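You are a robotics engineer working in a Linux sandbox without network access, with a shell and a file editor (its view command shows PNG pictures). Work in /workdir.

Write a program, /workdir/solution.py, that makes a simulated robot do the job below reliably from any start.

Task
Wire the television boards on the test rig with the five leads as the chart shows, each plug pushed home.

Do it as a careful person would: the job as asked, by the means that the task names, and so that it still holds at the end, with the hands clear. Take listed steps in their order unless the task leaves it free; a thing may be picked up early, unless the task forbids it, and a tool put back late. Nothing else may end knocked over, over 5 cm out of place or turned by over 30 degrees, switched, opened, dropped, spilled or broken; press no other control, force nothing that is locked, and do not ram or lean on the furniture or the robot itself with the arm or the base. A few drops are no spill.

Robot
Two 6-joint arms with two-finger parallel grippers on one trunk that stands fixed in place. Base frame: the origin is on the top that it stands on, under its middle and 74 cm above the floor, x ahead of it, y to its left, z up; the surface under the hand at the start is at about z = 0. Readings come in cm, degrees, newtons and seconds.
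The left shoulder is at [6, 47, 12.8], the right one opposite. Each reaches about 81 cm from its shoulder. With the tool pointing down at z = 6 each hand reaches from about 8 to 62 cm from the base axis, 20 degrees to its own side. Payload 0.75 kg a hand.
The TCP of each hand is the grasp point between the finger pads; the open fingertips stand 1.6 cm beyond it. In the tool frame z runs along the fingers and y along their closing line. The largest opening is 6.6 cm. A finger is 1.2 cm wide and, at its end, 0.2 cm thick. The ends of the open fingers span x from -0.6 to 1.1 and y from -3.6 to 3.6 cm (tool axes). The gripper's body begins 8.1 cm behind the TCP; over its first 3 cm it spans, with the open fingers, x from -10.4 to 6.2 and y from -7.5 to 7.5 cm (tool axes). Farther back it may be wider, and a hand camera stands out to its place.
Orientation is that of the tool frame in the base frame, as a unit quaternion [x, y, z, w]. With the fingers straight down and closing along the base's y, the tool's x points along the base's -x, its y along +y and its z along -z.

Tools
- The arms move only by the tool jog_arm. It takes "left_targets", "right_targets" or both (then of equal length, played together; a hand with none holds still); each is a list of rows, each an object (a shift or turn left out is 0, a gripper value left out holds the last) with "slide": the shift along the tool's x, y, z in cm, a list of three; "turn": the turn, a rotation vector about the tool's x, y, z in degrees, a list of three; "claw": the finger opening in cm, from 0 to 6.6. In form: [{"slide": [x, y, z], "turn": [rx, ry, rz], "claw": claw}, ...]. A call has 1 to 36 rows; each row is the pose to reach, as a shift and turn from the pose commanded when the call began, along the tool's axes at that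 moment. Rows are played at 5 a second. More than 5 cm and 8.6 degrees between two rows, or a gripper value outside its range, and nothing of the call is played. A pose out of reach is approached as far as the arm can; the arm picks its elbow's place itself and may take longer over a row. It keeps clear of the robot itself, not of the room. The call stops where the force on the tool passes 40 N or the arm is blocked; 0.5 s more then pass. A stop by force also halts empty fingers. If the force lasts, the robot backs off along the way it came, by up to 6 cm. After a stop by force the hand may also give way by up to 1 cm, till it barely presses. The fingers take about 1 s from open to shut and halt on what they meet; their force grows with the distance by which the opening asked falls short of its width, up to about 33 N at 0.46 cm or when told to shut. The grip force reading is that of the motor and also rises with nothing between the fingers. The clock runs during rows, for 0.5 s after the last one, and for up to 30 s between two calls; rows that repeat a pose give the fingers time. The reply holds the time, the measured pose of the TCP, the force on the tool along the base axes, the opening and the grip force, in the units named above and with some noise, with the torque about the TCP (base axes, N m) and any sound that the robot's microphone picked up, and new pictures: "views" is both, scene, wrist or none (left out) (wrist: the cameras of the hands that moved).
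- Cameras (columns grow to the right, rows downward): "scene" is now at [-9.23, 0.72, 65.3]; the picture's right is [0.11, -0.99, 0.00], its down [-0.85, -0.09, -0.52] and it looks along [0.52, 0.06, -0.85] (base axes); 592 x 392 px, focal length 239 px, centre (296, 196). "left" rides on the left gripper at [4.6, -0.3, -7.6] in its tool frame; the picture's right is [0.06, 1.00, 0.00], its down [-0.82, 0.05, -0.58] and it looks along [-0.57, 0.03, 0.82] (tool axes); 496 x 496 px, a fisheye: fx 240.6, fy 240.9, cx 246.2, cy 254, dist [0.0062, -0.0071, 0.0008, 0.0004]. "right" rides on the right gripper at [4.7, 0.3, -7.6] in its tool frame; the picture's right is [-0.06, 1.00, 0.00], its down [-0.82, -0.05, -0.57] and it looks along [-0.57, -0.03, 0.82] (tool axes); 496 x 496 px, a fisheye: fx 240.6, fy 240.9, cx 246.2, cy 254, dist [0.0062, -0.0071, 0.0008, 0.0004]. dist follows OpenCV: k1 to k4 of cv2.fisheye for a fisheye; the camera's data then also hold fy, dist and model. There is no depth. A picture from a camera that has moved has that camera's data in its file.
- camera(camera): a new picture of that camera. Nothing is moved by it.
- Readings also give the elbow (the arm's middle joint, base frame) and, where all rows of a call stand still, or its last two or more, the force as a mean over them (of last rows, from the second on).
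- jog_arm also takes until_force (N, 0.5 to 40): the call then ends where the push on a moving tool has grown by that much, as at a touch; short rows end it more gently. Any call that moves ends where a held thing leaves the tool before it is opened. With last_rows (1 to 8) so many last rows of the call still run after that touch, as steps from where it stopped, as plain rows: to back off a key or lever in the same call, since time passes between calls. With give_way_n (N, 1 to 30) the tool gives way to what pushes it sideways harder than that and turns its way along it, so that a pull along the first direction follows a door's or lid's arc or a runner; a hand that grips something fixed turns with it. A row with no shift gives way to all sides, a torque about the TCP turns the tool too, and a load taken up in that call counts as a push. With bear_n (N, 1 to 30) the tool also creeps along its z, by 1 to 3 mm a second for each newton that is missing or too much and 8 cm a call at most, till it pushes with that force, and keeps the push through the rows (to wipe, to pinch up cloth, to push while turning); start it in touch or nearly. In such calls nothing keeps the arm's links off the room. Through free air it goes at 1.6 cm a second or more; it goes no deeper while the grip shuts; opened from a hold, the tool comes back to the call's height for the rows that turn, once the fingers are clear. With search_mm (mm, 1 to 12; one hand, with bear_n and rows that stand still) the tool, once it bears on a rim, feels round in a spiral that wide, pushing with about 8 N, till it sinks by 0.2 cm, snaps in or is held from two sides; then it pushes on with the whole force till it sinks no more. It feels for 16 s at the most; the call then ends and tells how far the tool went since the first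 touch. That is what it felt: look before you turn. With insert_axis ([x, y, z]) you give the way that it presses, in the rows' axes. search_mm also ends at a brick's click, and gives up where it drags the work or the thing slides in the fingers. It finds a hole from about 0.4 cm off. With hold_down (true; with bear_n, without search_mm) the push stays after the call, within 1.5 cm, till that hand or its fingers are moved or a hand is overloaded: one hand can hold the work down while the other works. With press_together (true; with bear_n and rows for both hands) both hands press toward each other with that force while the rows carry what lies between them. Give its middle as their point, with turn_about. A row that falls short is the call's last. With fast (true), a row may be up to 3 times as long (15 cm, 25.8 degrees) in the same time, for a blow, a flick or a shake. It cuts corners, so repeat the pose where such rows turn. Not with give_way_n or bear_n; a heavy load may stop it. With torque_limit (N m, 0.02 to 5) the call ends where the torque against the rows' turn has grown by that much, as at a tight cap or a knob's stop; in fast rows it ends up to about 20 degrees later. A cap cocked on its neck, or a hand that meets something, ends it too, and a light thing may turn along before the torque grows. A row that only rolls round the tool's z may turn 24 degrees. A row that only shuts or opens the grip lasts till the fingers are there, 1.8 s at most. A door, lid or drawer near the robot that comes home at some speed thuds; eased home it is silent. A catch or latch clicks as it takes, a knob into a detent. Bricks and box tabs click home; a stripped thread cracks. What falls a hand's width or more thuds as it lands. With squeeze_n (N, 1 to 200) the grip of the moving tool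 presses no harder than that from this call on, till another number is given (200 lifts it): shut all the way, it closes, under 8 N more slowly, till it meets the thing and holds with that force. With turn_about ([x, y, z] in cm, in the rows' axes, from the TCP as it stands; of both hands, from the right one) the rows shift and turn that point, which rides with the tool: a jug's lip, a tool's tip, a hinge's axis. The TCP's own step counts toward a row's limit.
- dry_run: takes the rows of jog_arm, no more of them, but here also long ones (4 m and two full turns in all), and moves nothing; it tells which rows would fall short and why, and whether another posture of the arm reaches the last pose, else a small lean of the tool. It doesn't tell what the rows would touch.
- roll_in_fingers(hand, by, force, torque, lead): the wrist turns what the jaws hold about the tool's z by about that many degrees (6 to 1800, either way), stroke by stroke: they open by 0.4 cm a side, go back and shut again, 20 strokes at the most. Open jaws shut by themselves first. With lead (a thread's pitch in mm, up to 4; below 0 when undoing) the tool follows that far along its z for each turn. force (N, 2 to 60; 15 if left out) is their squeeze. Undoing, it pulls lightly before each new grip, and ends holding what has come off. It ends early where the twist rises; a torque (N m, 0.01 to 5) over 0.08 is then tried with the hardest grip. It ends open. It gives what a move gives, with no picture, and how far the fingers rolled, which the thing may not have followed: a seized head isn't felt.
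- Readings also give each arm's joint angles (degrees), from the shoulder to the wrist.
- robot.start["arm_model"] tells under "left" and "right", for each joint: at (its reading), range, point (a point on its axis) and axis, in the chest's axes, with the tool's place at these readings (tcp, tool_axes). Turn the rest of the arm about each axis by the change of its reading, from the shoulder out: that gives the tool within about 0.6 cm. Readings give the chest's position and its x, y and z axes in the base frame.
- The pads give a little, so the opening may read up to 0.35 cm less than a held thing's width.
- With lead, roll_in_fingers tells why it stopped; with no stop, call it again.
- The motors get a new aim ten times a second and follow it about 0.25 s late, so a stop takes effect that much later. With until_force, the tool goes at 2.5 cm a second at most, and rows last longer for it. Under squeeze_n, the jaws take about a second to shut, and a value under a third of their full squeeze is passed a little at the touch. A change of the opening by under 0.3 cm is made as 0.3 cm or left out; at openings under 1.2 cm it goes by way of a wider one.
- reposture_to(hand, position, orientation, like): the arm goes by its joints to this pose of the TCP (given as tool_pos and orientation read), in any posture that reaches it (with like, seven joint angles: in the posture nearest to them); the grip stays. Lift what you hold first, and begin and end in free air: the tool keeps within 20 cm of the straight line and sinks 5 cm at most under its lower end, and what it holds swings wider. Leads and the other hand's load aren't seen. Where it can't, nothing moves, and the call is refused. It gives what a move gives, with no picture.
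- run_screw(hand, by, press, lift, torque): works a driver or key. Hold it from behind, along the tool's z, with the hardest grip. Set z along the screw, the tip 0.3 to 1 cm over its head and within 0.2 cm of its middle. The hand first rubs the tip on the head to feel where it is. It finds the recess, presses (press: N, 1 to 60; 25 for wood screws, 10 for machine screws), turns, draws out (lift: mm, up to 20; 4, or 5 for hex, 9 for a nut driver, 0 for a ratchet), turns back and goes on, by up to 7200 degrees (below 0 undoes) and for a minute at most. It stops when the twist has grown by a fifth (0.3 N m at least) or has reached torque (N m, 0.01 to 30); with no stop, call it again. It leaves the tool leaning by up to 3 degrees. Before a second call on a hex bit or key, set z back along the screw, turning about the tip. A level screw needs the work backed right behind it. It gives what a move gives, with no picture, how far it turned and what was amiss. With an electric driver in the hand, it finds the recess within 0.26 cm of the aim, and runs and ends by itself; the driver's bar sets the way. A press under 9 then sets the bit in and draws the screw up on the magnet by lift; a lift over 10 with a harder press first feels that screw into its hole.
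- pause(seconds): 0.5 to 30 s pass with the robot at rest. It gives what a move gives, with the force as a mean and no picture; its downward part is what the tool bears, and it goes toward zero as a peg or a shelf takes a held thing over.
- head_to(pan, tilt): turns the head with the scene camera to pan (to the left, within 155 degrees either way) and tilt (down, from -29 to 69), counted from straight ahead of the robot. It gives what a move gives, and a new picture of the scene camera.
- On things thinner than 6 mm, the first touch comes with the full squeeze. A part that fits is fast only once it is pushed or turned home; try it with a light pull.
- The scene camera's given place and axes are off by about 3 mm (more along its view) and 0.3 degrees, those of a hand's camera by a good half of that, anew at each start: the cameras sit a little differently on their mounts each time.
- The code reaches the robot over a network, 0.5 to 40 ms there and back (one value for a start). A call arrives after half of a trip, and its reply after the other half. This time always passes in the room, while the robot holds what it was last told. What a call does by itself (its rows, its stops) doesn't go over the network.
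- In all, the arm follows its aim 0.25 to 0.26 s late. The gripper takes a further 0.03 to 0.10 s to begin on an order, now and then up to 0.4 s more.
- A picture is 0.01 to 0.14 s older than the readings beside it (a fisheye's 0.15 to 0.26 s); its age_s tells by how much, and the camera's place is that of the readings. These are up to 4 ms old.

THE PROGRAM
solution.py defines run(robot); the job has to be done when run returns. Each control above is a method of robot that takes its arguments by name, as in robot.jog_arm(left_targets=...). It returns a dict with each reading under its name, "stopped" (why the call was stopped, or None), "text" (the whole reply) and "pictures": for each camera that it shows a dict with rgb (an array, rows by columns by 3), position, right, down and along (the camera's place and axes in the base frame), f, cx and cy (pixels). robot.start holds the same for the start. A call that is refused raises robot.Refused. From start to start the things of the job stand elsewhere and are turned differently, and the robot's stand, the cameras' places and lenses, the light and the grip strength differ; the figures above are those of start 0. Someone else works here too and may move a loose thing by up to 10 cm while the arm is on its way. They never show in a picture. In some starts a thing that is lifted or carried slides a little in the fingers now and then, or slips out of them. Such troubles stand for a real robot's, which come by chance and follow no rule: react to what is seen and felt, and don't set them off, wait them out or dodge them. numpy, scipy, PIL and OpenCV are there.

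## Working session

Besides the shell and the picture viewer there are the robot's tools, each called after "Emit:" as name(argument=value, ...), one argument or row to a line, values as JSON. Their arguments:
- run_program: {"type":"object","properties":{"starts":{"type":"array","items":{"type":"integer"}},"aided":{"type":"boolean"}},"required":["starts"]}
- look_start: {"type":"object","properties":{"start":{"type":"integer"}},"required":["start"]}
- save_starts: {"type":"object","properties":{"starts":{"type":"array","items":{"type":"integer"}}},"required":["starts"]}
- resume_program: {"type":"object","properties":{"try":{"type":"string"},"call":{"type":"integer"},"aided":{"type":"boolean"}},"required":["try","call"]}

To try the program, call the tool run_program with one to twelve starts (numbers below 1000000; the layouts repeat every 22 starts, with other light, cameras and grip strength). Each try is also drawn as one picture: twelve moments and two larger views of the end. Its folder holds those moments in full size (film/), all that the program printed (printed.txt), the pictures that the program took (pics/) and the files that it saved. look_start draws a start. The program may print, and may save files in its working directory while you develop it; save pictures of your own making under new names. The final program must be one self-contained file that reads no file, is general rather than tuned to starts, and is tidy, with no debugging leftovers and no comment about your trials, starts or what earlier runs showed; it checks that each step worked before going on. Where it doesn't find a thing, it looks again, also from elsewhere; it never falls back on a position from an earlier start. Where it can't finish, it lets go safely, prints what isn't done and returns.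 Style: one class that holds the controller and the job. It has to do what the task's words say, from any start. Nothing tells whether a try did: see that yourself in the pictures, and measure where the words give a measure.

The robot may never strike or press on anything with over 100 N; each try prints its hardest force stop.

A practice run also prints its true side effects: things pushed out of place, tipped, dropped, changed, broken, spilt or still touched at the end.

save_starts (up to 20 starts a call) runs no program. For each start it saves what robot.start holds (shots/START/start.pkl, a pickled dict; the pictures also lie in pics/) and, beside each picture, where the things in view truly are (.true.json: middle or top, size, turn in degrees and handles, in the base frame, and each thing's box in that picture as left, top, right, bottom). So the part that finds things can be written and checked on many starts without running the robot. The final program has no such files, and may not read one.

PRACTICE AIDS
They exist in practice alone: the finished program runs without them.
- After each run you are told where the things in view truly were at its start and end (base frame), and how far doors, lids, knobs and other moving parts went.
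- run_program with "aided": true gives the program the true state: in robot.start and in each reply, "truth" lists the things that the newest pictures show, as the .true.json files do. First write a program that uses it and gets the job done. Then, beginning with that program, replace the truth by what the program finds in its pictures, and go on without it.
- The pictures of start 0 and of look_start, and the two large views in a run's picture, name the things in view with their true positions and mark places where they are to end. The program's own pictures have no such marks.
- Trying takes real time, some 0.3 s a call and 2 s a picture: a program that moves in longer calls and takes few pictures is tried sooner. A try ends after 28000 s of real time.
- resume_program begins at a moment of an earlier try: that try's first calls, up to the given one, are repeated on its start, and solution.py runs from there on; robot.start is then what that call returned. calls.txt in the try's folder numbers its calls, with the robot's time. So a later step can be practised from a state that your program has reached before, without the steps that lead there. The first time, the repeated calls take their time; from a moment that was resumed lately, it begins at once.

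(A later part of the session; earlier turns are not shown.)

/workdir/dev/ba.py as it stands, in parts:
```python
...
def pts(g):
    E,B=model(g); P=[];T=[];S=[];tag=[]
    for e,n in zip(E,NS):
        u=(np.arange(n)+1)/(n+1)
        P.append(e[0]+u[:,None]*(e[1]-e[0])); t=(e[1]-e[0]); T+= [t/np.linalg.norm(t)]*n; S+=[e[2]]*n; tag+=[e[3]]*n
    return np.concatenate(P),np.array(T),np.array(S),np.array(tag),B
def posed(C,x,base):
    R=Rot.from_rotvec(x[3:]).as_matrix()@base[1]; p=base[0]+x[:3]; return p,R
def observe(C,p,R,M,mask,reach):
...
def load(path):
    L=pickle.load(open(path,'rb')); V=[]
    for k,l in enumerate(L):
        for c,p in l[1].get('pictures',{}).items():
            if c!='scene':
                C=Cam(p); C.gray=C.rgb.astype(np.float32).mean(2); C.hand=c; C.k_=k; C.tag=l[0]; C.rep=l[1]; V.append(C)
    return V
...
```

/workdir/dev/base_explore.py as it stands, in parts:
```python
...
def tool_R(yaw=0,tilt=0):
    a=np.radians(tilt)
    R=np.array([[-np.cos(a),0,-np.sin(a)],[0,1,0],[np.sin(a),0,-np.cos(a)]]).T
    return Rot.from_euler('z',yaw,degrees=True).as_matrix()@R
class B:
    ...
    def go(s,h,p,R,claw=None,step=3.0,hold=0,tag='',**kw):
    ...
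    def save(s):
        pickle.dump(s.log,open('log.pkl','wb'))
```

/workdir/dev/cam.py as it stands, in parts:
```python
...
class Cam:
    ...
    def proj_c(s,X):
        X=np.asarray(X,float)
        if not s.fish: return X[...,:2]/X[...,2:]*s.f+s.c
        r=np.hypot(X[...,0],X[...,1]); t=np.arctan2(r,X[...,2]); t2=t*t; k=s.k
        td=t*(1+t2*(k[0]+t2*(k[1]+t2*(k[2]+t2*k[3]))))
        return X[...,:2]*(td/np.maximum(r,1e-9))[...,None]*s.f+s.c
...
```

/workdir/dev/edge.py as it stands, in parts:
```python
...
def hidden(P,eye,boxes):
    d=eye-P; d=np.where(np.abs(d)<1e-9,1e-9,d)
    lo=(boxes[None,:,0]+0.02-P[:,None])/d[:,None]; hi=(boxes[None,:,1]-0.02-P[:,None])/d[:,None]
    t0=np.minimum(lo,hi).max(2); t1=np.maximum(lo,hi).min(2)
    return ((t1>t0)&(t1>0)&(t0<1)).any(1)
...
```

View /workdir/dev/v/a.png

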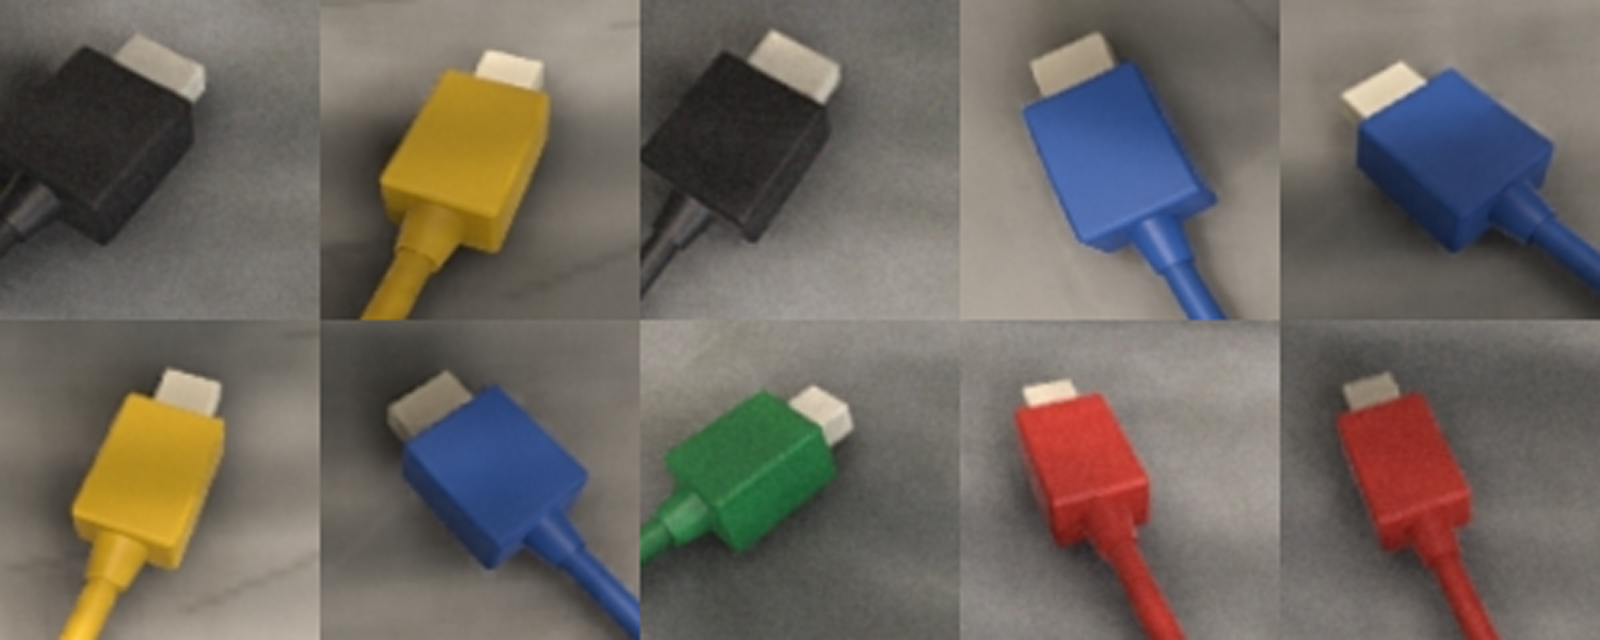

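```bash
cd /workdir; cat > dev/ba3.py <<'EOF'
from ba import *
import json
V=[C for C in load('runs/003_start0/log.pkl') if C.tag!='plug']
poses,masks,g=pickle.load(open('dev/poses1.pkl','rb'))
TT=[t for t in json.load(open('shots/0/pics/000_scene.true.json'))['things'] if 'plug' in t['name']]
g.update(Wn=0.7,Ww=0.85,L=2.0,H=0.5,tl=0.7,tn=0.4,tw=0.55,th=0.25,ox=32.0,oy=0.,oz=0.4,oyaw=0.)
for j,t in enumerate(TT):
    g['px%d'%j],g['py%d'%j],g['pz%d'%j]=np.array(t['centre'])-[32,0,0.4]; g['pa%d'%j]=np.radians(t['yaw']+90); g['pb%d'%j]=0.
def plugmodel(g,j):
    wide=TT[j]['size'][0]>1.5; W=g['Ww'] if wide else g['Wn']; w=g['tw'] if wide else g['tn']
    f=(g['L']+g['tl'])/2
    B=np.array([[[-f,-W,-g['H']],[f-g['tl'],W,g['H']]],[[f-g['tl'],-w,-g['th']],[f,w,g['th']]],[[-f-1.5,-.4,-.4],[-f,.4,.4]]])
    P=[];T=[];tag=[]
    for bi,b in enumerate(B[:2]):
        for ax in range(3):
            o=[a for a in range(3) if a!=ax]
            for s0 in (0,1):
                for s1 in (0,1):
                    if bi==1 and ax!=0 and (s0==0): continue
                    for u in ((0.2,0.35,0.5,0.65,0.8) if bi==0 and ax<2 else (0.35,0.65)):
                        p=np.zeros(3); p[ax]=b[0,ax]+u*(b[1,ax]-b[0,ax]); p[o[0]]=b[s0,o[0]]; p[o[1]]=b[s1,o[1]]
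                        P.append(p); T.append(np.eye(3)[ax]); tag.append('pt'[bi]+str(ax)+str(s0)+str(s1))
    Rm=Rot.from_euler('ZY',[g['pa%d'%j],g['pb%d'%j]]).as_matrix(); c=np.array([g['px%d'%j],g['py%d'%j],g['pz%d'%j]])
    return np.array(P),np.array(T),np.array(tag),B,Rm,c
def measure3(rgb,uv,n,reach,half=1.5,sig=0.8):
    t=np.stack([-n[:,1],n[:,0]],1)
    s=np.arange(-reach-3,reach+3.01,0.5); a=np.linspace(-half,half,5)
    G=uv[:,None,None]+s[None,:,None,None]*n[:,None,None]+a[None,None,:,None]*t[:,None,None]
    G=G.reshape(len(uv),-1,2).astype(np.float32)
    prof=cv2.remap(rgb.astype(np.float32),G[...,0],G[...,1],cv2.INTER_CUBIC).reshape(len(uv),len(s),5,3).mean(2)
    g=np.linalg.norm(gaussian_filter1d(prof,sig*2,axis=1,order=1)*2,axis=2)/3**.5
    pk=(g[:,1:-1]>=g[:,:-2])&(g[:,1:-1]>g[:,2:])&(np.abs(s[1:-1])<=reach)
    sc=np.where(pk,np.sqrt(np.maximum(g[:,1:-1],0))*np.exp(-0.5*(s[1:-1]/(0.7*reach))**2),0)
    k=sc.argmax(1)+1; i=np.arange(len(uv))
    a,b,c=g[i,k-1],g[i,k],g[i,k+1]
    return s[k]+0.25*(a-c)/np.minimum(a-2*b+c,-1e-6),np.where(sc.max(1)>0,b,0)
def obs_plug(C,p,R,j,reach):
    P,T,tag,B,Rm,c=plugmodel(g,j); p=(p-c)@Rm; R=Rm.T@R
    uv=C.proj_c((P-p)@R); t=C.proj_c((P+0.01*T-p)@R)-uv; sc=np.linalg.norm(t,axis=1)/0.01; t/=np.linalg.norm(t,axis=1,keepdims=True)
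    n=np.stack([t[:,1],-t[:,0]],1)
    ok=(np.linalg.norm(uv-C.c,axis=1)<230)&~hidden(P,p,B)&(sc>8)
    ij=np.clip(uv.round().astype(int),0,495); ok&=~masks[C.hand][ij[:,1],ij[:,0]]
    i=np.flatnonzero(ok)
    if len(i)<8: return np.zeros(0,int),np.zeros((0,2)),np.zeros((0,2)),np.zeros(0)
    off,st=measure3(C.rgb,uv[i],n[i],reach); k=st>4
    return i[k]+j*len(P),(uv[i]+off[:,None]*n[i])[k],n[i][k],np.minimum(st[k]/12,1)
def allpts(g):
    out=[pts(g)[0]]
    for j in range(10):
        P,T,tag,B,Rm,c=plugmodel(g,j); out.append(P@Rm.T+c)
    return np.concatenate(out)
for it,reach in enumerate((9,8,6,5,4,3,3,2,2)):
    keys=[k for k in g if k not in ('zb','by','y4') and (it>1 or k[0] in 'po')]
    M=pts(g); N=len(M[0]); obs=[]
    for C,po in zip(V,poses):
        o=[observe(C,*po,M,masks[C.hand],min(reach,3))]
        for j in range(10):
            a=obs_plug(C,*po,j,reach); o.append((a[0]+N,)+a[1:])
        obs.append([np.concatenate(z) for z in zip(*o)])
    nk=len(keys)
    def res(x):
        gg=dict(g); gg.update(zip(keys,x[:nk])); P=allpts(gg); out=[]
        for j,(C,po,(i,q,n,w)) in enumerate(zip(V,poses,obs)):
            p,R=posed(C,x[nk+6*j:nk+6*j+6],po)
            out.append(((C.proj_c((P[i]-p)@R)-q)*n).sum(1)*w)
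        Ro=Rot.from_euler('z',gg['oyaw']).as_matrix()
        for j,t in enumerate(TT):
            c=Ro@[gg['px%d'%j],gg['py%d'%j],gg['pz%d'%j]]+[gg['ox'],gg['oy'],gg['oz']]
            tc=np.array(t['centre']); tc[2]=0.5 if t['tilt']==90 else 0.55
            out.append((c-tc)*10); out.append([gg['pb%d'%j]*(100 if t['tilt']==90 else 3),(gg['pa%d'%j]-np.radians(t['yaw']+90))*10])
        return np.concatenate(out)
    x=np.r_[[g[k] for k in keys],np.zeros(6*len(V))]
    st=np.cumsum([0]+[len(o[0]) for o in obs])
    for inner in range(3):
        r=res(x); J=np.zeros((len(r),len(x)))
        for k in range(nk):
            d=np.zeros(len(x)); d[k]=1e-4; J[:,k]=(res(x+d)-r)/1e-4
        for k in range(6):
            d=np.zeros(len(x)); d[nk+k::6]=1e-5; dr=(res(x+d)-r)/1e-5
            for j in range(len(V)): J[st[j]:st[j+1],nk+6*j+k]=dr[st[j]:st[j+1]]
        w=1/(1+(r/(reach/6))**2); w[st[-1]:]=1
        x-=np.linalg.solve(J.T@(J*w[:,None])+1e-3*np.eye(len(x)),J.T@(w*r))
    g.update(zip(keys,x[:nk])); poses=[posed(C,x[nk+6*j:nk+6*j+6],po) for j,(C,po) in enumerate(zip(V,poses))]
    r=res(x); print(it,len(r),np.median(np.abs(r)))
print({k:round(float(v),3) for k,v in g.items() if k[0]!='p'})
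print((r[st[-1]:].reshape(10,5)/10).round(2)[:,:3].T)
tags=np.concatenate([M[3]]+[plugmodel(g,j)[2] for j in range(10)]); tags=np.concatenate([tags[o[0]] for o in obs]); r=r[:st[-1]]
for t in sorted(set(tags)): print(t,(tags==t).sum(),np.median(np.abs(r[tags==t])).round(2),end='; ')
print()
org=np.array([g['ox'],g['oy'],g['oz']]);Ro=Rot.from_euler('z',g['oyaw']).as_matrix()
for C,pose in zip(V,poses):
    print(C.k_,C.hand,C.p,(Ro@pose[0]+org-C.p).round(2),Rot.from_matrix(Ro@pose[1]@C.R.T).as_rotvec(degrees=True).round(1))
pickle.dump((poses,masks,g),open('dev/poses2.pkl','wb'))
EOF
time python3 dev/ba3.py
```

```text
0 4761 0.35330128760614954
1 4819 0.2946961222149937
2 4817 0.5705392531996908
3 4850 0.3668835970070391
4 4877 0.3067050851741903
5 4892 0.22741119983275368
6 4948 0.20452286607752618
7 4866 0.1986278937201838
8 4878 0.18560880836285482
{'wn': 1.051, 'ww': 1.046, 'zb': 2.7, 'zt': 4.374, 'D': 1.494, 'lw': 2.268, 'LD': 1.565, 'zl': 4.331, 'hn': 0.478, 'hw': 0.634, 'hz0': 3.203, 'hz1': 3.847, 'bx': 0.395, 'bz': 0.638, 'by': 31.5, 'y0': 29.446, 'y1': 21.084, 'y2': 15.182, 'y3': 7.854, 'y4': 2.65, 'y5': -2.575, 'y6': -7.784, 'y7': -14.115, 'y8': -20.322, 'y9': -26.134, 'Wn': 0.685, 'Ww': 0.829, 'L': 1.958, 'H': 0.463, 'tl': 0.712, 'tn': 0.403, 'tw': 0.55, 'th': 0.213, 'ox': 31.699, 'oy': -0.316, 'oz': 0.305, 'oyaw': -0.001}
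[[-0.04 -0.06  0.02  0.08  0.   -0.02 -0.02 -0.02  0.    0.07]
 [-0.09 -0.1   0.09  0.1   0.01 -0.05 -0.02 -0.02  0.04  0.04]
 [-0.08  0.01 -0.05  0.05  0.02 -0.03 -0.03  0.02  0.02  0.07]]
bt 569 0.18; fb 212 0.09; fs 230 0.17; ft 172 0.17; h0 97 0.07; h1 84 0.08; hs 64 0.26; lb 442 0.14; lf 151 0.2; lfb 115 0.2; ls 193 0.23; lv 211 0.27; p000 155 0.2; p001 257 0.25; p010 119 0.19; p011 258 0.22; p100 53 0.17; p101 215 0.3; p110 11 0.48; p111 255 0.17; p200 42 0.39; p201 42 0.26; p210 52 0.28; p211 37 0.16; t000 46 0.32; t001 118 0.22; t010 37 0.35; t011 110 0.14; t110 21 0.68; t111 108 0.14; t210 57 0.37; t211 50 0.3; ts 245 0.19; 
0 left [19.48 23.53 21.59] [-0.29  0.08  0.61] [-3.   0.9  1.2]
1 right [ 19.45 -19.45  21.44] [ 0.49 -0.34  0.69] [1.6 2.2 3.3]
2 left [23.33 28.96 13.97] [-0.27 -0.19  0.65] [-2.1  0.8  2.1]
3 left [22.13 29.04 10.06] [-0.59 -0.17  0.6 ] [-2.6  1.8  1.6]
4 left [20.77 28.94  8.71] [-1.07 -0.13  0.47] [-2.4  3.2  1.1]
5 left [23.13 18.27 13.6 ] [-0.39 -0.25  0.61] [-2.4  1.1  1.9]
6 left [22.17 18.21  9.88] [-0.75 -0.25  0.54] [-2.7  2.   1.4]
7 left [20.81 18.06  8.59] [-1.07 -0.18  0.33] [-2.5  3.2  1. ]
8 left [23.25  4.75 13.47] [-0.44 -0.29  0.71] [-2.4  1.6  1.7]
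9 left [22.18  4.57  9.24] [-0.8  -0.28  0.54] [-2.7  2.2  1.2]
10 left [20.76  4.58  7.88] [-1.04 -0.21  0.4 ] [-2.4  3.2  0.8]
12 right [ 23.29 -25.96  14.31] [ 0.4  -0.33  0.45] [1.6 1.7 3. ]
13 right [ 22.02 -26.05  10.11] [ 0.26 -0.3   0.5 ] [0.2 2.  2.5]
14 right [ 20.79 -25.86   8.65] [ 0.12 -0.36  0.52] [-1.   2.2  1.8]
15 right [ 23.01 -16.65  13.63] [ 0.32 -0.32  0.55] [1.5 1.9 3. ]
16 right [ 22.17 -16.52   9.77] [ 0.19 -0.28  0.56] [0.2 2.5 2.5]
17 right [ 20.68 -16.44   8.45] [ 0.18 -0.36  0.62] [-0.9  2.7  1.8]
18 right [23.19 -4.58 13.73] [ 0.39 -0.33  0.73] [1.6 2.4 3.2]
19 right [22.13 -4.55  9.39] [ 0.22 -0.27  0.78] [0.1 2.8 2.7]
20 right [20.71 -4.53  8.02] [ 0.12 -0.31  0.77] [-1.1  3.   1.9]
real	0m14.817s
user	0m17.679s
sys	0m0.123s
```

```bash
cd /workdir; cat > dev/kin.py <<'EOF'
from ba import *
def fk(m,q,chest):
    R=np.eye(3); t=np.zeros(3); ax=[];pt=[]
    for a,p,q0,qi in zip(m['axis'],m['point'],m['at'],q):
        a=np.array(a,float)
        if not a.any(): continue
        a=R@a/np.linalg.norm(a); p=R@p+t; ax.append(a); pt.append(p+chest)
        D=Rot.from_rotvec(a*np.radians(qi-q0)).as_matrix(); R=D@R; t=D@(t-p)+p
    return np.array(ax),np.array(pt),R@m['tcp']+t+chest
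if __name__=='__main__':
    V=[C for C in load('runs/003_start0/log.pkl') if C.tag!='plug']
    poses,masks,g=pickle.load(open('dev/poses2.pkl','rb'))
    S=pickle.load(open('shots/0/start.pkl','rb'))
    org=np.array([g['ox'],g['oy'],g['oz']]);Ro=Rot.from_euler('z',g['oyaw']).as_matrix()
    for h in ('left','right'):
        A=[];b=[]
        for C,pose in zip(V,poses):
            if C.hand!=h: continue
            ax,pt,tcp=fk(S['arm_model'][h],C.rep[h+'_joint angles'],np.array(S['chest position']))
            Q=Rot.from_quat(C.rep[h+'_orientation']).as_matrix()
            print((tcp-C.rep[h+'_tool_pos']).round(2),C.rep[h+'_joint angles'],(Q.T@(C.p-C.rep[h+'_tool_pos'])).round(2))
            J=np.r_[np.cross(ax,C.p-pt).T,ax.T*20]*np.pi/180
            Mt=np.r_[Q,np.zeros((3,3))]
            A.append(np.c_[J,Mt]); b.append(np.r_[Ro@pose[0]+org-C.p,Rot.from_matrix(Ro@pose[1]@C.R.T).as_rotvec()*20])
        A=np.concatenate(A); b=np.concatenate(b)
        x=np.linalg.solve(A.T@A+np.diag([0.001]*6+[0.1]*3),A.T@b); print(h,x.round(2))
        r=(b-A@x).reshape(-1,6); r[:,3:]*=180/np.pi/20; print(r.round(2))
EOF
python3 dev/kin.py
```

```text
[-0.01 -0.02  0.  ] [51.9, -9.4, 0.0, 117.7, -0.1, 72.0, 52.0] [ 4.66 -0.35 -7.6 ]
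[-0.05  0.01 -0.01] [38.9, -5.2, 0.0, 129.3, -0.1, 55.2, 38.9] [ 4.67 -0.32 -7.57]
[-0.02  0.03  0.02] [47.2, -8.0, 0.0, 139.9, -24.6, 37.3, 65.8] [ 4.66 -0.35 -7.6 ]
[-0.01  0.   -0.02] [58.6, -10.5, 0.0, 147.9, -60.8, 37.1, 107.4] [ 4.67 -0.33 -7.59]
[-0.02 -0.06  0.  ] [52.7, 8.2, 0.0, 113.2, -0.4, 58.3, 52.6] [ 4.67 -0.32 -7.59]
[-0.01 -0.03  0.04] [60.2, 6.8, 0.0, 121.9, -25.4, 44.4, 77.6] [ 4.67 -0.36 -7.61]
[ 0.   -0.05  0.04] [69.3, 5.9, 0.0, 128.1, -54.7, 45.3, 109.1] [ 4.65 -0.34 -7.63]
[ 0.02  0.01 -0.02] [62.5, 27.8, 0.0, 83.1, -0.4, 69.0, 62.4] [ 4.63 -0.33 -7.59]
[-0.04 -0.04 -0.01] [68.9, 27.3, 0.0, 91.1, -22.5, 57.5, 80.4] [ 4.67 -0.35 -7.59]
[ 0.    0.01 -0.02] [75.6, 26.3, 0.0, 97.2, -45.9, 56.6, 101.8] [ 4.68 -0.33 -7.6 ]
left [ 0.24 -0.26  0.75  2.82 -1.94  0.72 -0.18  0.26 -0.71]
[[ 0.01  0.44  0.03 -0.24 -0.28 -0.14]
 [-0.1   0.22  0.09  0.66  0.44  0.03]
 [-0.    0.11  0.04  0.33  0.72 -0.14]
 [-0.   -0.17  0.13  0.08  0.8  -0.16]
 [-0.08  0.1  -0.02  0.19  0.02 -0.09]
 [-0.02 -0.06 -0.05 -0.03  0.32 -0.15]
 [ 0.04 -0.29 -0.02 -0.36  0.52 -0.12]
 [ 0.    0.03  0.01  0.16 -0.07  0.27]
 [ 0.02 -0.09 -0.06 -0.19  0.02  0.03]
 [ 0.1  -0.25  0.04 -0.38  0.42  0.07]]
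[ 0.   -0.04 -0.03] [56.2, -3.4, 0.0, 111.5, 0.0, 72.3, 56.1] [ 4.68  0.44 -7.58]
[-0.   -0.01  0.05] [43.0, -2.3, 0.0, 125.2, 0.4, 56.3, 42.7] [ 4.68  0.45 -7.62]
[-0.03  0.02  0.01] [51.6, -4.5, 0.0, 135.9, -25.1, 38.5, 70.2] [ 4.69  0.45 -7.61]
[-0.02 -0.04  0.02] [62.2, -6.0, 0.0, 143.1, -59.4, 39.0, 109.4] [ 4.68  0.44 -7.59]
[-0.   -0.04 -0.04] [54.1, 9.9, 0.0, 110.8, -0.2, 58.8, 53.8] [ 4.67  0.48 -7.57]
[0.02 0.02 0.04] [61.4, 9.1, 0.0, 118.9, -25.0, 45.3, 78.3] [ 4.68  0.47 -7.62]
[-0.01 -0.02  0.02] [70.3, 8.1, 0.0, 125.2, -53.3, 46.3, 108.6] [ 4.69  0.48 -7.61]
[-0.02 -0.05 -0.01] [62.6, 27.6, 0.0, 82.9, -0.5, 69.3, 62.5] [ 4.68  0.45 -7.61]
[-0.02  0.   -0.01] [68.8, 26.9, 0.0, 91.5, -22.3, 57.2, 80.1] [ 4.68  0.46 -7.62]
[-0.02  0.05  0.04] [75.6, 25.9, 0.0, 97.5, -45.7, 56.2, 101.8] [ 4.65  0.47 -7.63]
right [-0.19 -0.41  0.2   3.05 -0.37 -4.57 -0.8  -0.16 -0.21]
[[ 0.18 -0.15  0.16 -0.53  0.05 -0.17]
 [-0.05 -0.26 -0.01 -0.61  0.39  0.26]
 [-0.03 -0.04 -0.08 -0.2   0.44  0.26]
 [ 0.03  0.18 -0.09  0.35  0.34  0.45]
 [-0.09 -0.17  0.01 -0.42  0.1   0.19]
 [-0.06  0.04 -0.08  0.04  0.51  0.17]
 [ 0.1   0.2  -0.03  0.69  0.58  0.27]
 [ 0.03 -0.11  0.08 -0.23  0.14 -0.11]
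 [ 0.01  0.07  0.07  0.13  0.41 -0.1 ]
 [ 0.07  0.23  0.07  0.6   0.51 -0.02]]
```

```bash
cd /workdir; cat dev/base_explore.py > solution.py; cat >> solution.py <<'EOF'
def run(robot):
    b=B(robot); rng=np.random.default_rng(1)
    try:
        b.go('left',[24,24,14],tool_R(),hold=2,tag='a')
        b.go('right',[24,-20,14],tool_R(),hold=2,tag='b')
        for h,ys in (('left',[21,2.6]),('right',[-20.5,-2.6])):
            for y in ys:
                c=np.array([28.,y,5.5]); R=tool_R(0,15)
                b.go(h,c,R,claw=6.6,hold=2,views='wrist',tag='c')
                for ax in range(3):
                    for k,d in enumerate((.2,.4,.7,1.0,0.8,0.6,0.3,0,-0.5,-1.0,-0.8,-.5,0)):
                        b.go(h,c+np.eye(3)[ax]*d,R,tag='lin%d'%ax,**(dict(views='wrist') if k in (3,5,7,9,12) else {}))
                for k in range(25):
                    b.go(h,c+rng.uniform(-1,1,3),Rot.from_rotvec(rng.uniform(-2.5,2.5,3),degrees=True).as_matrix()@R,tag='rnd',**(dict(views='wrist') if k<8 else {}))
                    if k%8==0: b.go(h,*b.cmd[h],hold=4,tag='hold')
            for w in (5,3,1.4,0):
                b.go(h,[20,ys[0],5],tool_R(),claw=w,hold=5,views='wrist',tag='fing')
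            b.go(h,[24,ys[0],14],tool_R(),hold=2,tag='back')
    finally:
        b.save()
EOF
```

```text
(no output)
```

Emit:
run_program(
  starts=[0],
)

```text
start 0: the program ran to its end; ended at 244 s after 288 calls; force stops 0; side effects: none; picture: runs/004_start0/film.png
truly, at the start (base frame, cm): red lead middle [18.8, 29.3, 0.3]; red plug middle [24.3, 36.0, 0.5], turned -60.0 degrees; red plug middle [27.3, 31.1, 0.5], turned -58.0 degrees; black lead middle [19.0, 26.0, 0.5]; black plug middle [27.7, 24.6, 0.5], turned -120.0 degrees; black plug middle [25.0, 20.1, 0.5], turned -111.0 degrees; blue lead middle [18.8, -20.1, 0.4]; blue plug middle [24.4, -12.9, 0.5], turned -56.0 degrees; blue plug middle [27.3, -18.5, 0.5], turned -56.0 degrees; yellow lead middle [15.5, -27.6, 0.4]; yellow plug middle [26.4, -25.9, 0.5], turned -111.0 degrees; yellow plug middle [21.5, -35.9, 0.5], turned -110.0 degrees; green lead middle [13.5, 5.2, 0.2]; green plug middle [25.7, 10.7, 0.5], turned -108.0 degrees; green plug middle [20.1, -6.5, 0.5], turned -108.0 degrees; wiring chart middle [55.4, 9.3, 11.5], turned -89.0 degrees
truly, at the end (base frame, cm): red lead middle [18.8, 29.3, 0.3]; red plug middle [24.3, 36.0, 0.5], turned -60.0 degrees; red plug middle [27.3, 31.1, 0.5], turned -58.0 degrees; black lead middle [19.0, 26.0, 0.5]; black plug middle [27.7, 24.6, 0.5], turned -120.0 degrees; black plug middle [25.0, 20.1, 0.5], turned -111.0 degrees; blue lead middle [18.8, -20.1, 0.4]; blue plug middle [24.4, -12.9, 0.5], turned -56.0 degrees; blue plug middle [27.3, -18.5, 0.5], turned -56.0 degrees; yellow lead middle [15.5, -27.6, 0.4]; yellow plug middle [26.4, -25.9, 0.5], turned -111.0 degrees; yellow plug middle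 [21.5, -35.9, 0.5], turned -110.0 degrees; green lead middle [13.5, 5.2, 0.2]; green plug middle [25.7, 10.7, 0.5], turned -108.0 degrees; green plug middle [20.1, -6.5, 0.5], turned -108.0 degrees; wiring chart middle [55.4, 9.3, 11.5], turned -89.0 degrees
err [-0.1  -0.4   0.18] [-0.28  0.19 -0.06] F [-1.4, -3.5, -0.2] w 6.6 0.0 None
rnd right t 222.1 cmd [27.28 -2.75  5.57] err [ 0.23 -0.1  -0.75] [-0.88  0.03  0.31] F [1.9, 4.5, -1.6] w 6.6 0.0 None
rnd right t 222.8 cmd [27.83 -2.23  5.16] err [-0.11 -0.46 -0.2 ] [-0.65 -0.27  0.1 ] F [-1.4, -2.6, -0.9] w 6.6 0.1 None
rnd right t 223.6 cmd [27.65 -1.71  6.43] err [ 0.04 -0.2  -0.83] [-0.87  0.26 -0.51] F [1.8, 5.5, -0.7] w 6.6 0.1 None
rnd right t 224.3 cmd [28.87 -1.8   5.93] err [ 0.16 -0.31  0.25] [ 0.12 -0.69 -0.02] F [-1.3, -3.1, -0.2] w 6.6 0.1 None
rnd right t 225.0 cmd [28.58 -2.6   4.95] err [ 0.18 -0.03  0.56] [ 0.86 -0.7  -0.28] F [-0.1, -1.8, 1.5] w 6.6 0.1 None
hold right t 226.5 cmd [28.58 -2.6   4.95] err [ 0.17 -0.07  0.48] [ 0.63 -0.48 -0.31] F [-2.6, -0.9, -0.1] w 6.6 0.0 None
rnd right t 227.2 cmd [27.35 -1.96  5.1 ] err [-0.11 -0.19 -0.59] [-0.96  0.33  0.12] F [0.7, 4.9, -0.7] w 6.6 0.1 None
rnd right t 228.0 cmd [27.35 -3.46  4.65] err [ 0.14  0.04 -0.65] [-0.76  0.23 -0.57] F [2.0, 4.4, -1.9] w 6.6 0.0 None
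rnd right t 228.7 cmd [28.04 -3.34  5.55] err [-0.02 -0.33 -1.07] [-1.67  0.09  0.23] F [1.0, 0.6, -2.3] w 6.6 0.0 None
rnd right t 229.4 cmd [27.87 -1.86  5.27] err [ 0.04 -0.1   0.37] [ 0.25 -0.59  0.1 ] F [-2.0, -4.3, -0.3] w 6.6 0.0 None
rnd right t 230.1 cmd [28.45 -2.63  6.07] err [-0.23  0.2  -0.59] [-0.24  0.43 -0.05] F [1.2, 4.7, -0.7] w 6.6 0.1 None
rnd right t 230.8 cmd [28.73 -1.77  5.76] err [-0.    0.04 -0.47] [-0.74  0.05 -0.27] F [0.6, 4.3, -0.2] w 6.6 0.1 None
rnd right t 231.6 cmd [28.79 -3.06  6.47] err [ 0.13  0.06 -0.68] [-0.37  0.31 -0.14] F [2.6, 4.5, -1.3] w 6.6 0.0 None
rnd right t 232.4 cmd [28.64 -2.93  5.88] err [ 0.08  0.01 -0.01] [-0.09  0.11 -0.31] F [0.7, 0.4, -0.4] w 6.6 0.1 None
hold right t 233.9 cmd [28.64 -2.93  5.88] err [ 0.1  -0.01 -0.01] [-0.09 -0.02 -0.31] F [0.9, 1.4, 0.6] w 6.6 0.1 None
fing right t 236.8 cmd [ 20.  -20.5   5. ] err [ 0.19 -0.02 -0.14] [-0.11 -0.11 -0.11] F [1.7, 3.0, -1.1] w 4.99 0.1 None
fing right t 238.7 cmd [ 20.  -20.5   5. ] err [ 0.18 -0.04 -0.14] [-0.11 -0.11 -0.11] F [1.9, 1.9, -1.4] w 3.0 0.0 None
fing right t 240.7 cmd [ 20.  -20.5   5. ] err [ 0.17 -0.05 -0.13] [-0.11 -0.11  0.11] F [0.2, 1.3, -1.4] w 1.39 0.1 None
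fing right t 242.6 cmd [ 20.  -20.5   5. ] err [ 0.17 -0.05 -0.12] [-0.11 -0.11  0.23] F [0.6, 1.0, -1.1] w 0.0 25.7 None
back right t 244.3 cmd [ 24.  -20.5  14. ] err [-0.25 -0.15 -0.38] [-0.57  0.46  0.11] F [-0.4, 0.4, -2.5] w 0.0 25.2 None
```

```bash
cd /workdir; cat > dev/fr.py <<'EOF'
from kin import *
import matplotlib
EOF
python3 -c "import matplotlib; print(matplotlib.__version__)"; pip list 2>/dev/null | head -40
cat > dev/fr.py <<'EOF'
from kin import *
L=pickle.load(open('runs/004_start0/log.pkl','rb')); S=pickle.load(open('shots/0/start.pkl','rb'))
np.set_printoptions(linewidth=200,suppress=True)
D={}
for h in ('left','right'):
    rows=[]; prev=None
    for tag,rep,cmd in L:
        q=rep[h+'_joint angles']; ax,pt,tcp=fk(S['arm_model'][h],q,np.array(S['chest position']))
        p=np.array(rep[h+'_tool_pos']); Q=Rot.from_quat(rep[h+'_orientation']).as_matrix()
        J=np.r_[np.cross(ax,p-pt).T,ax.T]
        e=np.degrees(np.linalg.solve(J,np.r_[cmd[h][0]-p,Rot.from_matrix(cmd[h][1]@Q.T).as_rotvec()]))
        tau=J.T@np.r_[rep[h+'_force'],np.array(rep[h+'_wrist_torque'])*100]/100
        if prev is not None and np.abs(cmd[h][0]-prev[2]).max()+(tag=='hold')>0:
            dq=np.degrees(np.linalg.solve(J,np.r_[p-prev[0],Rot.from_matrix(Q@prev[1].T).as_rotvec()]))
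            if tag!='hold' or np.linalg.norm(p[0]-28)<2: rows.append((tag,e,dq,tau,p,p-cmd[h][0]))
        prev=(p,Q,cmd[h][0])
    D[h]=rows
for r in D['left'][1:42]: print(r[0],'err',r[5].round(2),'e',r[1].round(2),'dq',r[2].round(2))
for h in D:
  for near in (1,0):
    R=[r for r in D[h] if r[0] in('rnd','lin0','lin1','lin2') and (abs(r[4][1])>12)==near]
    e=np.array([r[1] for r in R]); dq=np.array([r[2] for r in R]); tau=np.array([r[3] for r in R])
    print(h,near)
    for j in range(6):
        up=dq[:,j]>0.25; dn=dq[:,j]<-0.25
        print('  ',j,'up %.2f+-%.2f dn %.2f+-%.2f  min %.2f max %.2f'%(e[up,j].mean(),e[up,j].std(),e[dn,j].mean(),e[dn,j].std(),e[:,j].min(),e[:,j].max()),'k Nm/deg',np.polyfit(e[:,j],tau[:,j],1).round(3),np.corrcoef(e[:,j],tau[:,j])[0,1].round(2))
EOF
python3 dev/fr.py
```

```text
lin0 err [-0.05 -0.08  0.36] e [-0.31  0.52  0.1   0.3  -0.36 -0.85] dq [ 0.04  0.01  0.08 -0.08  0.02 -0.02]
lin0 err [-0.11  0.    0.32] e [-0.29  0.58 -0.04  0.21 -0.39 -0.55] dq [-0.33  0.13 -0.09  0.14  0.01 -0.64]
lin0 err [-0.2   0.2   0.14] e [-0.24  0.59 -0.46  0.29 -0.25 -0.62] dq [-0.5   0.27  0.06 -0.   -0.18 -0.45]
lin0 err [-0.24  0.22  0.04] e [-0.32  0.48 -0.56  0.42 -0.17 -0.81] dq [-0.37  0.39 -0.26 -0.05 -0.1  -0.32]
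lin0 err [-0.01  0.22  0.05] e [ 0.04  0.29 -0.29  0.35 -0.14 -0.29] dq [-0.05  0.01 -0.03  0.02 -0.   -0.18]
lin0 err [0.09 0.16 0.05] e [ 0.16  0.16 -0.13  0.27 -0.06 -0.23] dq [ 0.18 -0.06  0.07  0.02 -0.06  0.29]
lin0 err [0.24 0.04 0.06] e [ 0.3  -0.08  0.21  0.17 -0.02 -0.14] dq [ 0.32 -0.03  0.02  0.01 -0.    0.42]
lin0 err [ 0.21  0.02 -0.09] e [ 0.28 -0.41  0.33  0.06 -0.13 -0.1 ] dq [0.49 0.07 0.22 0.03 0.14 0.48]
lin0 err [ 0.21  0.06 -0.11] e [ 0.36 -0.32  0.16  0.01  0.07 -0.02] dq [ 0.7  -0.53  0.72 -0.09 -0.12  0.8 ]
lin0 err [ 0.26 -0.1  -0.14] e [ 0.29 -0.62  0.47  0.01  0.05 -0.09] dq [ 0.87 -0.13  0.23 -0.14  0.11  0.96]
lin0 err [ 0.06 -0.09 -0.14] e [-0.02 -0.44  0.24  0.06  0.02 -0.43] dq [-0.01 -0.01  0.02  0.   -0.01 -0.01]
lin0 err [-0.07  0.07 -0.15] e [-0.1  -0.16 -0.14  0.15  0.   -0.47] dq [-0.39 -0.01  0.04 -0.01 -0.03 -0.5 ]
lin0 err [-0.21  0.2  -0.04] e [-0.25  0.31 -0.5   0.28 -0.08 -0.56] dq [-0.64 -0.02 -0.21  0.01  0.01 -0.79]
lin1 err [-0.09  0.06 -0.04] e [-0.24 -0.05 -0.05  0.31 -0.28 -0.53] dq [-0.21  0.08 -0.1  -0.02  0.08 -0.2 ]
lin1 err [ 0.03 -0.04 -0.04] e [-0.15 -0.29  0.26  0.28 -0.32 -0.42] dq [-0.29 -0.03  0.04  0.03 -0.08 -0.3 ]
lin1 err [ 0.08 -0.13 -0.15] e [-0.21 -0.65  0.46  0.4  -0.28 -0.57] dq [-0.25 -0.05  0.33 -0.11 -0.22 -0.12]
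lin1 err [ 0.18 -0.1  -0.16] e [-0.03 -0.71  0.51  0.39 -0.22 -0.39] dq [-0.5  -0.35  0.47  0.03 -0.23 -0.48]
lin1 err [ 0.17  0.11 -0.16] e [ 0.18 -0.42  0.13  0.38 -0.1  -0.21] dq [ 0.01 -0.02  0.03 -0.   -0.    0.01]
lin1 err [ 0.13  0.27 -0.15] e [ 0.28 -0.15 -0.18  0.38 -0.02 -0.12] dq [ 0.1   0.01 -0.03 -0.01  0.05  0.1 ]
lin1 err [0.13 0.2  0.04] e [ 0.25  0.25 -0.28  0.36  0.17 -0.25] dq [ 0.34  0.02 -0.43  0.01 -0.02  0.41]
lin1 err [0.13 0.23 0.08] e [ 0.32  0.39 -0.37  0.28  0.24 -0.13] dq [ 0.23  0.27 -0.44  0.07  0.11  0.15]
lin1 err [0.02 0.18 0.04] e [ 0.09  0.37 -0.45  0.34  0.27 -0.41] dq [ 0.71  0.71 -0.82 -0.06  0.28  0.71]
lin1 err [0.11 0.28 0.03] e [ 0.32  0.42 -0.54  0.32  0.37 -0.18] dq [ 0.25  0.64 -0.82  0.02  0.22  0.19]
lin1 err [0.11 0.07 0.04] e [ 0.12  0.14 -0.15  0.32  0.22 -0.35] dq [ 0.01  0.   -0.03  0.01  0.03  0.  ]
lin1 err [ 0.11 -0.23  0.03] e [-0.17 -0.28  0.38  0.32  0.05 -0.61] dq [ 0.    0.01  0.01 -0.01 -0.02  0.01]
lin1 err [ 0.04 -0.07 -0.21] e [-0.15 -0.63  0.33  0.28 -0.22 -0.57] dq [-0.53 -0.34  0.94  0.04 -0.05 -0.48]
lin2 err [ 0.04 -0.07 -0.32] e [-0.16 -0.68  0.11  0.44  0.2  -0.65] dq [ 0.01 -0.19  0.06 -0.05 -0.03 -0.08]
lin2 err [ 0.02  0.01 -0.41] e [-0.05 -0.68 -0.08  0.33  0.37 -0.52] dq [-0.11 -0.24  0.02  0.22  0.22 -0.3 ]
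lin2 err [-0.07  0.12 -0.46] e [-0.12 -0.56 -0.36  0.43  0.39 -0.67] dq [ 0.07 -0.48  0.02  0.06  0.56 -0.09]
lin2 err [-0.14  0.23 -0.66] e [-0.17 -0.77 -0.55  0.54  0.41 -0.71] dq [ 0.05 -0.15 -0.07  0.05  0.57 -0.2 ]
lin2 err [-0.13  0.22 -0.44] e [-0.16 -0.53 -0.34  0.42 -0.02 -0.52] dq [-0.01 -0.   -0.05  0.01  0.04 -0.02]
lin2 err [-0.12  0.19 -0.23] e [-0.14 -0.27 -0.16  0.25 -0.32 -0.31] dq [-0.03 -0.02 -0.    0.07 -0.09 -0.06]
lin2 err [ 0.02 -0.05  0.12] e [-0.12  0.08  0.14  0.18 -0.19 -0.3 ] dq [-0.02  0.01 -0.05 -0.1  -0.72  0.24]
lin2 err [ 0.07 -0.16  0.4 ] e [-0.11  0.47  0.25  0.11 -0.18 -0.32] dq [-0.   -0.03  0.14 -0.1  -0.6   0.26]
lin2 err [ 0.09 -0.17  0.48] e [-0.1   0.54  0.36  0.07 -0.35 -0.35] dq [-0.02  0.55  0.29 -0.25 -0.79  0.46]
lin2 err [ 0.08 -0.2   0.43] e [-0.14  0.46  0.34  0.1  -0.28 -0.43] dq [ 0.05  0.72  0.39 -0.35 -1.04  0.53]
lin2 err [ 0.08 -0.19  0.21] e [-0.13  0.2   0.16  0.24  0.15 -0.62] dq [-0.01  0.01  0.03 -0.01 -0.05  0.01]
lin2 err [ 0.02 -0.06 -0.11] e [-0.2  -0.21 -0.06  0.51  0.26 -0.94] dq [ 0.06  0.03 -0.02 -0.09  0.47  0.06]
lin2 err [-0.13  0.23 -0.59] e [-0.13 -0.69 -0.49  0.48  0.35 -0.97] dq [-0.07 -0.14  0.04  0.3   0.88 -0.39]
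rnd err [ 0.15 -0.25  0.1 ] e [-0.06 -0.16  0.4   0.14  0.1  -0.59] dq [ 0.21 -0.01  0.42 -2.46  0.2   1.29]
hold err [ 0.1  -0.13  0.03] e [ 0.   -0.11  0.19  0.09  0.14 -0.4 ] dq [-0.07 -0.05  0.21  0.05 -0.04 -0.19]
left 1
   0 up 0.14+-0.18 dn -0.21+-0.11  min -0.48 max 0.43 k Nm/deg [-0.055 -0.026] -0.05
   1 up 0.48+-0.10 dn -0.65+-0.14  min -0.90 max 0.72 k Nm/deg [-0.154  0.1  ] -0.21
   2 up 0.44+-0.11 dn -0.46+-0.21  min -0.80 max 0.62 k Nm/deg [-1.886 -0.042] -0.89
   3 up 0.46+-0.17 dn 0.00+-0.15  min -0.26 max 0.79 k Nm/deg [ 0.012 -0.011] 0.03
   4 up 0.27+-0.23 dn -0.35+-0.16  min -0.66 max 0.57 k Nm/deg [ 0.199 -0.038] 0.14
   5 up -0.20+-0.27 dn -0.51+-0.22  min -0.97 max 0.31 k Nm/deg [0.015 0.008] 0.16
left 0
   0 up 0.08+-0.10 dn -0.07+-0.14  min -0.33 max 0.26 k Nm/deg [-0.465  0.004] -0.22
   1 up 0.10+-0.33 dn -1.36+-0.15  min -1.59 max 0.35 k Nm/deg [-0.067  0.206] -0.09
   2 up 0.51+-0.17 dn -0.31+-0.24  min -0.88 max 0.83 k Nm/deg [-2.119  0.279] -0.82
   3 up 0.70+-0.13 dn 0.08+-0.18  min -0.18 max 0.96 k Nm/deg [ 0.079 -0.021] 0.15
   4 up 0.11+-0.19 dn -0.44+-0.15  min -0.75 max 0.50 k Nm/deg [0.791 0.061] 0.36
   5 up 0.04+-0.25 dn -0.44+-0.16  min -0.70 max 0.52 k Nm/deg [0.01  0.004] 0.11
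right 1
   0 up 0.10+-0.14 dn -0.27+-0.12  min -0.52 max 0.48 k Nm/deg [-0.224 -0.031] -0.23
   1 up 0.78+-0.14 dn -0.44+-0.11  min -0.65 max 1.01 k Nm/deg [-0.267  0.162] -0.38
   2 up 0.29+-0.11 dn -0.60+-0.16  min -0.91 max 0.48 k Nm/deg [-1.791 -0.287] -0.91
   3 up 0.45+-0.21 dn -0.29+-0.24  min -0.74 max 0.85 k Nm/deg [-0.008 -0.004] -0.03
   4 up 0.35+-0.14 dn -0.17+-0.23  min -0.59 max 0.70 k Nm/deg [ 0.212 -0.061] 0.14
   5 up -0.11+-0.33 dn -0.52+-0.22  min -0.97 max 0.63 k Nm/deg [0.038 0.013] 0.36
right 0
   0 up 0.04+-0.08 dn -0.18+-0.14  min -0.46 max 0.20 k Nm/deg [-0.29  -0.006] -0.16
   1 up 0.77+-0.07 dn -1.07+-0.15  min -1.28 max 0.92 k Nm/deg [-0.061  0.147] -0.09
   2 up 0.26+-0.28 dn -0.69+-0.25  min -1.12 max 0.81 k Nm/deg [-1.811 -0.314] -0.83
   3 up 0.53+-0.14 dn -0.08+-0.13  min -0.31 max 0.75 k Nm/deg [-0.02   0.026] -0.04
   4 up 0.23+-0.16 dn -0.36+-0.19  min -0.81 max 0.60 k Nm/deg [1.089 0.026] 0.48
   5 up -0.15+-0.24 dn -0.34+-0.22  min -0.69 max 0.40 k Nm/deg [-0.007  0.004] -0.06Traceback (most recent call last):
  File "<string>", line 1, in <module>
    import matplotlib; print(matplotlib.__version__)
    ^^^^^^^^^^^^^^^^^
ModuleNotFoundError: No module named 'matplotlib'
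```

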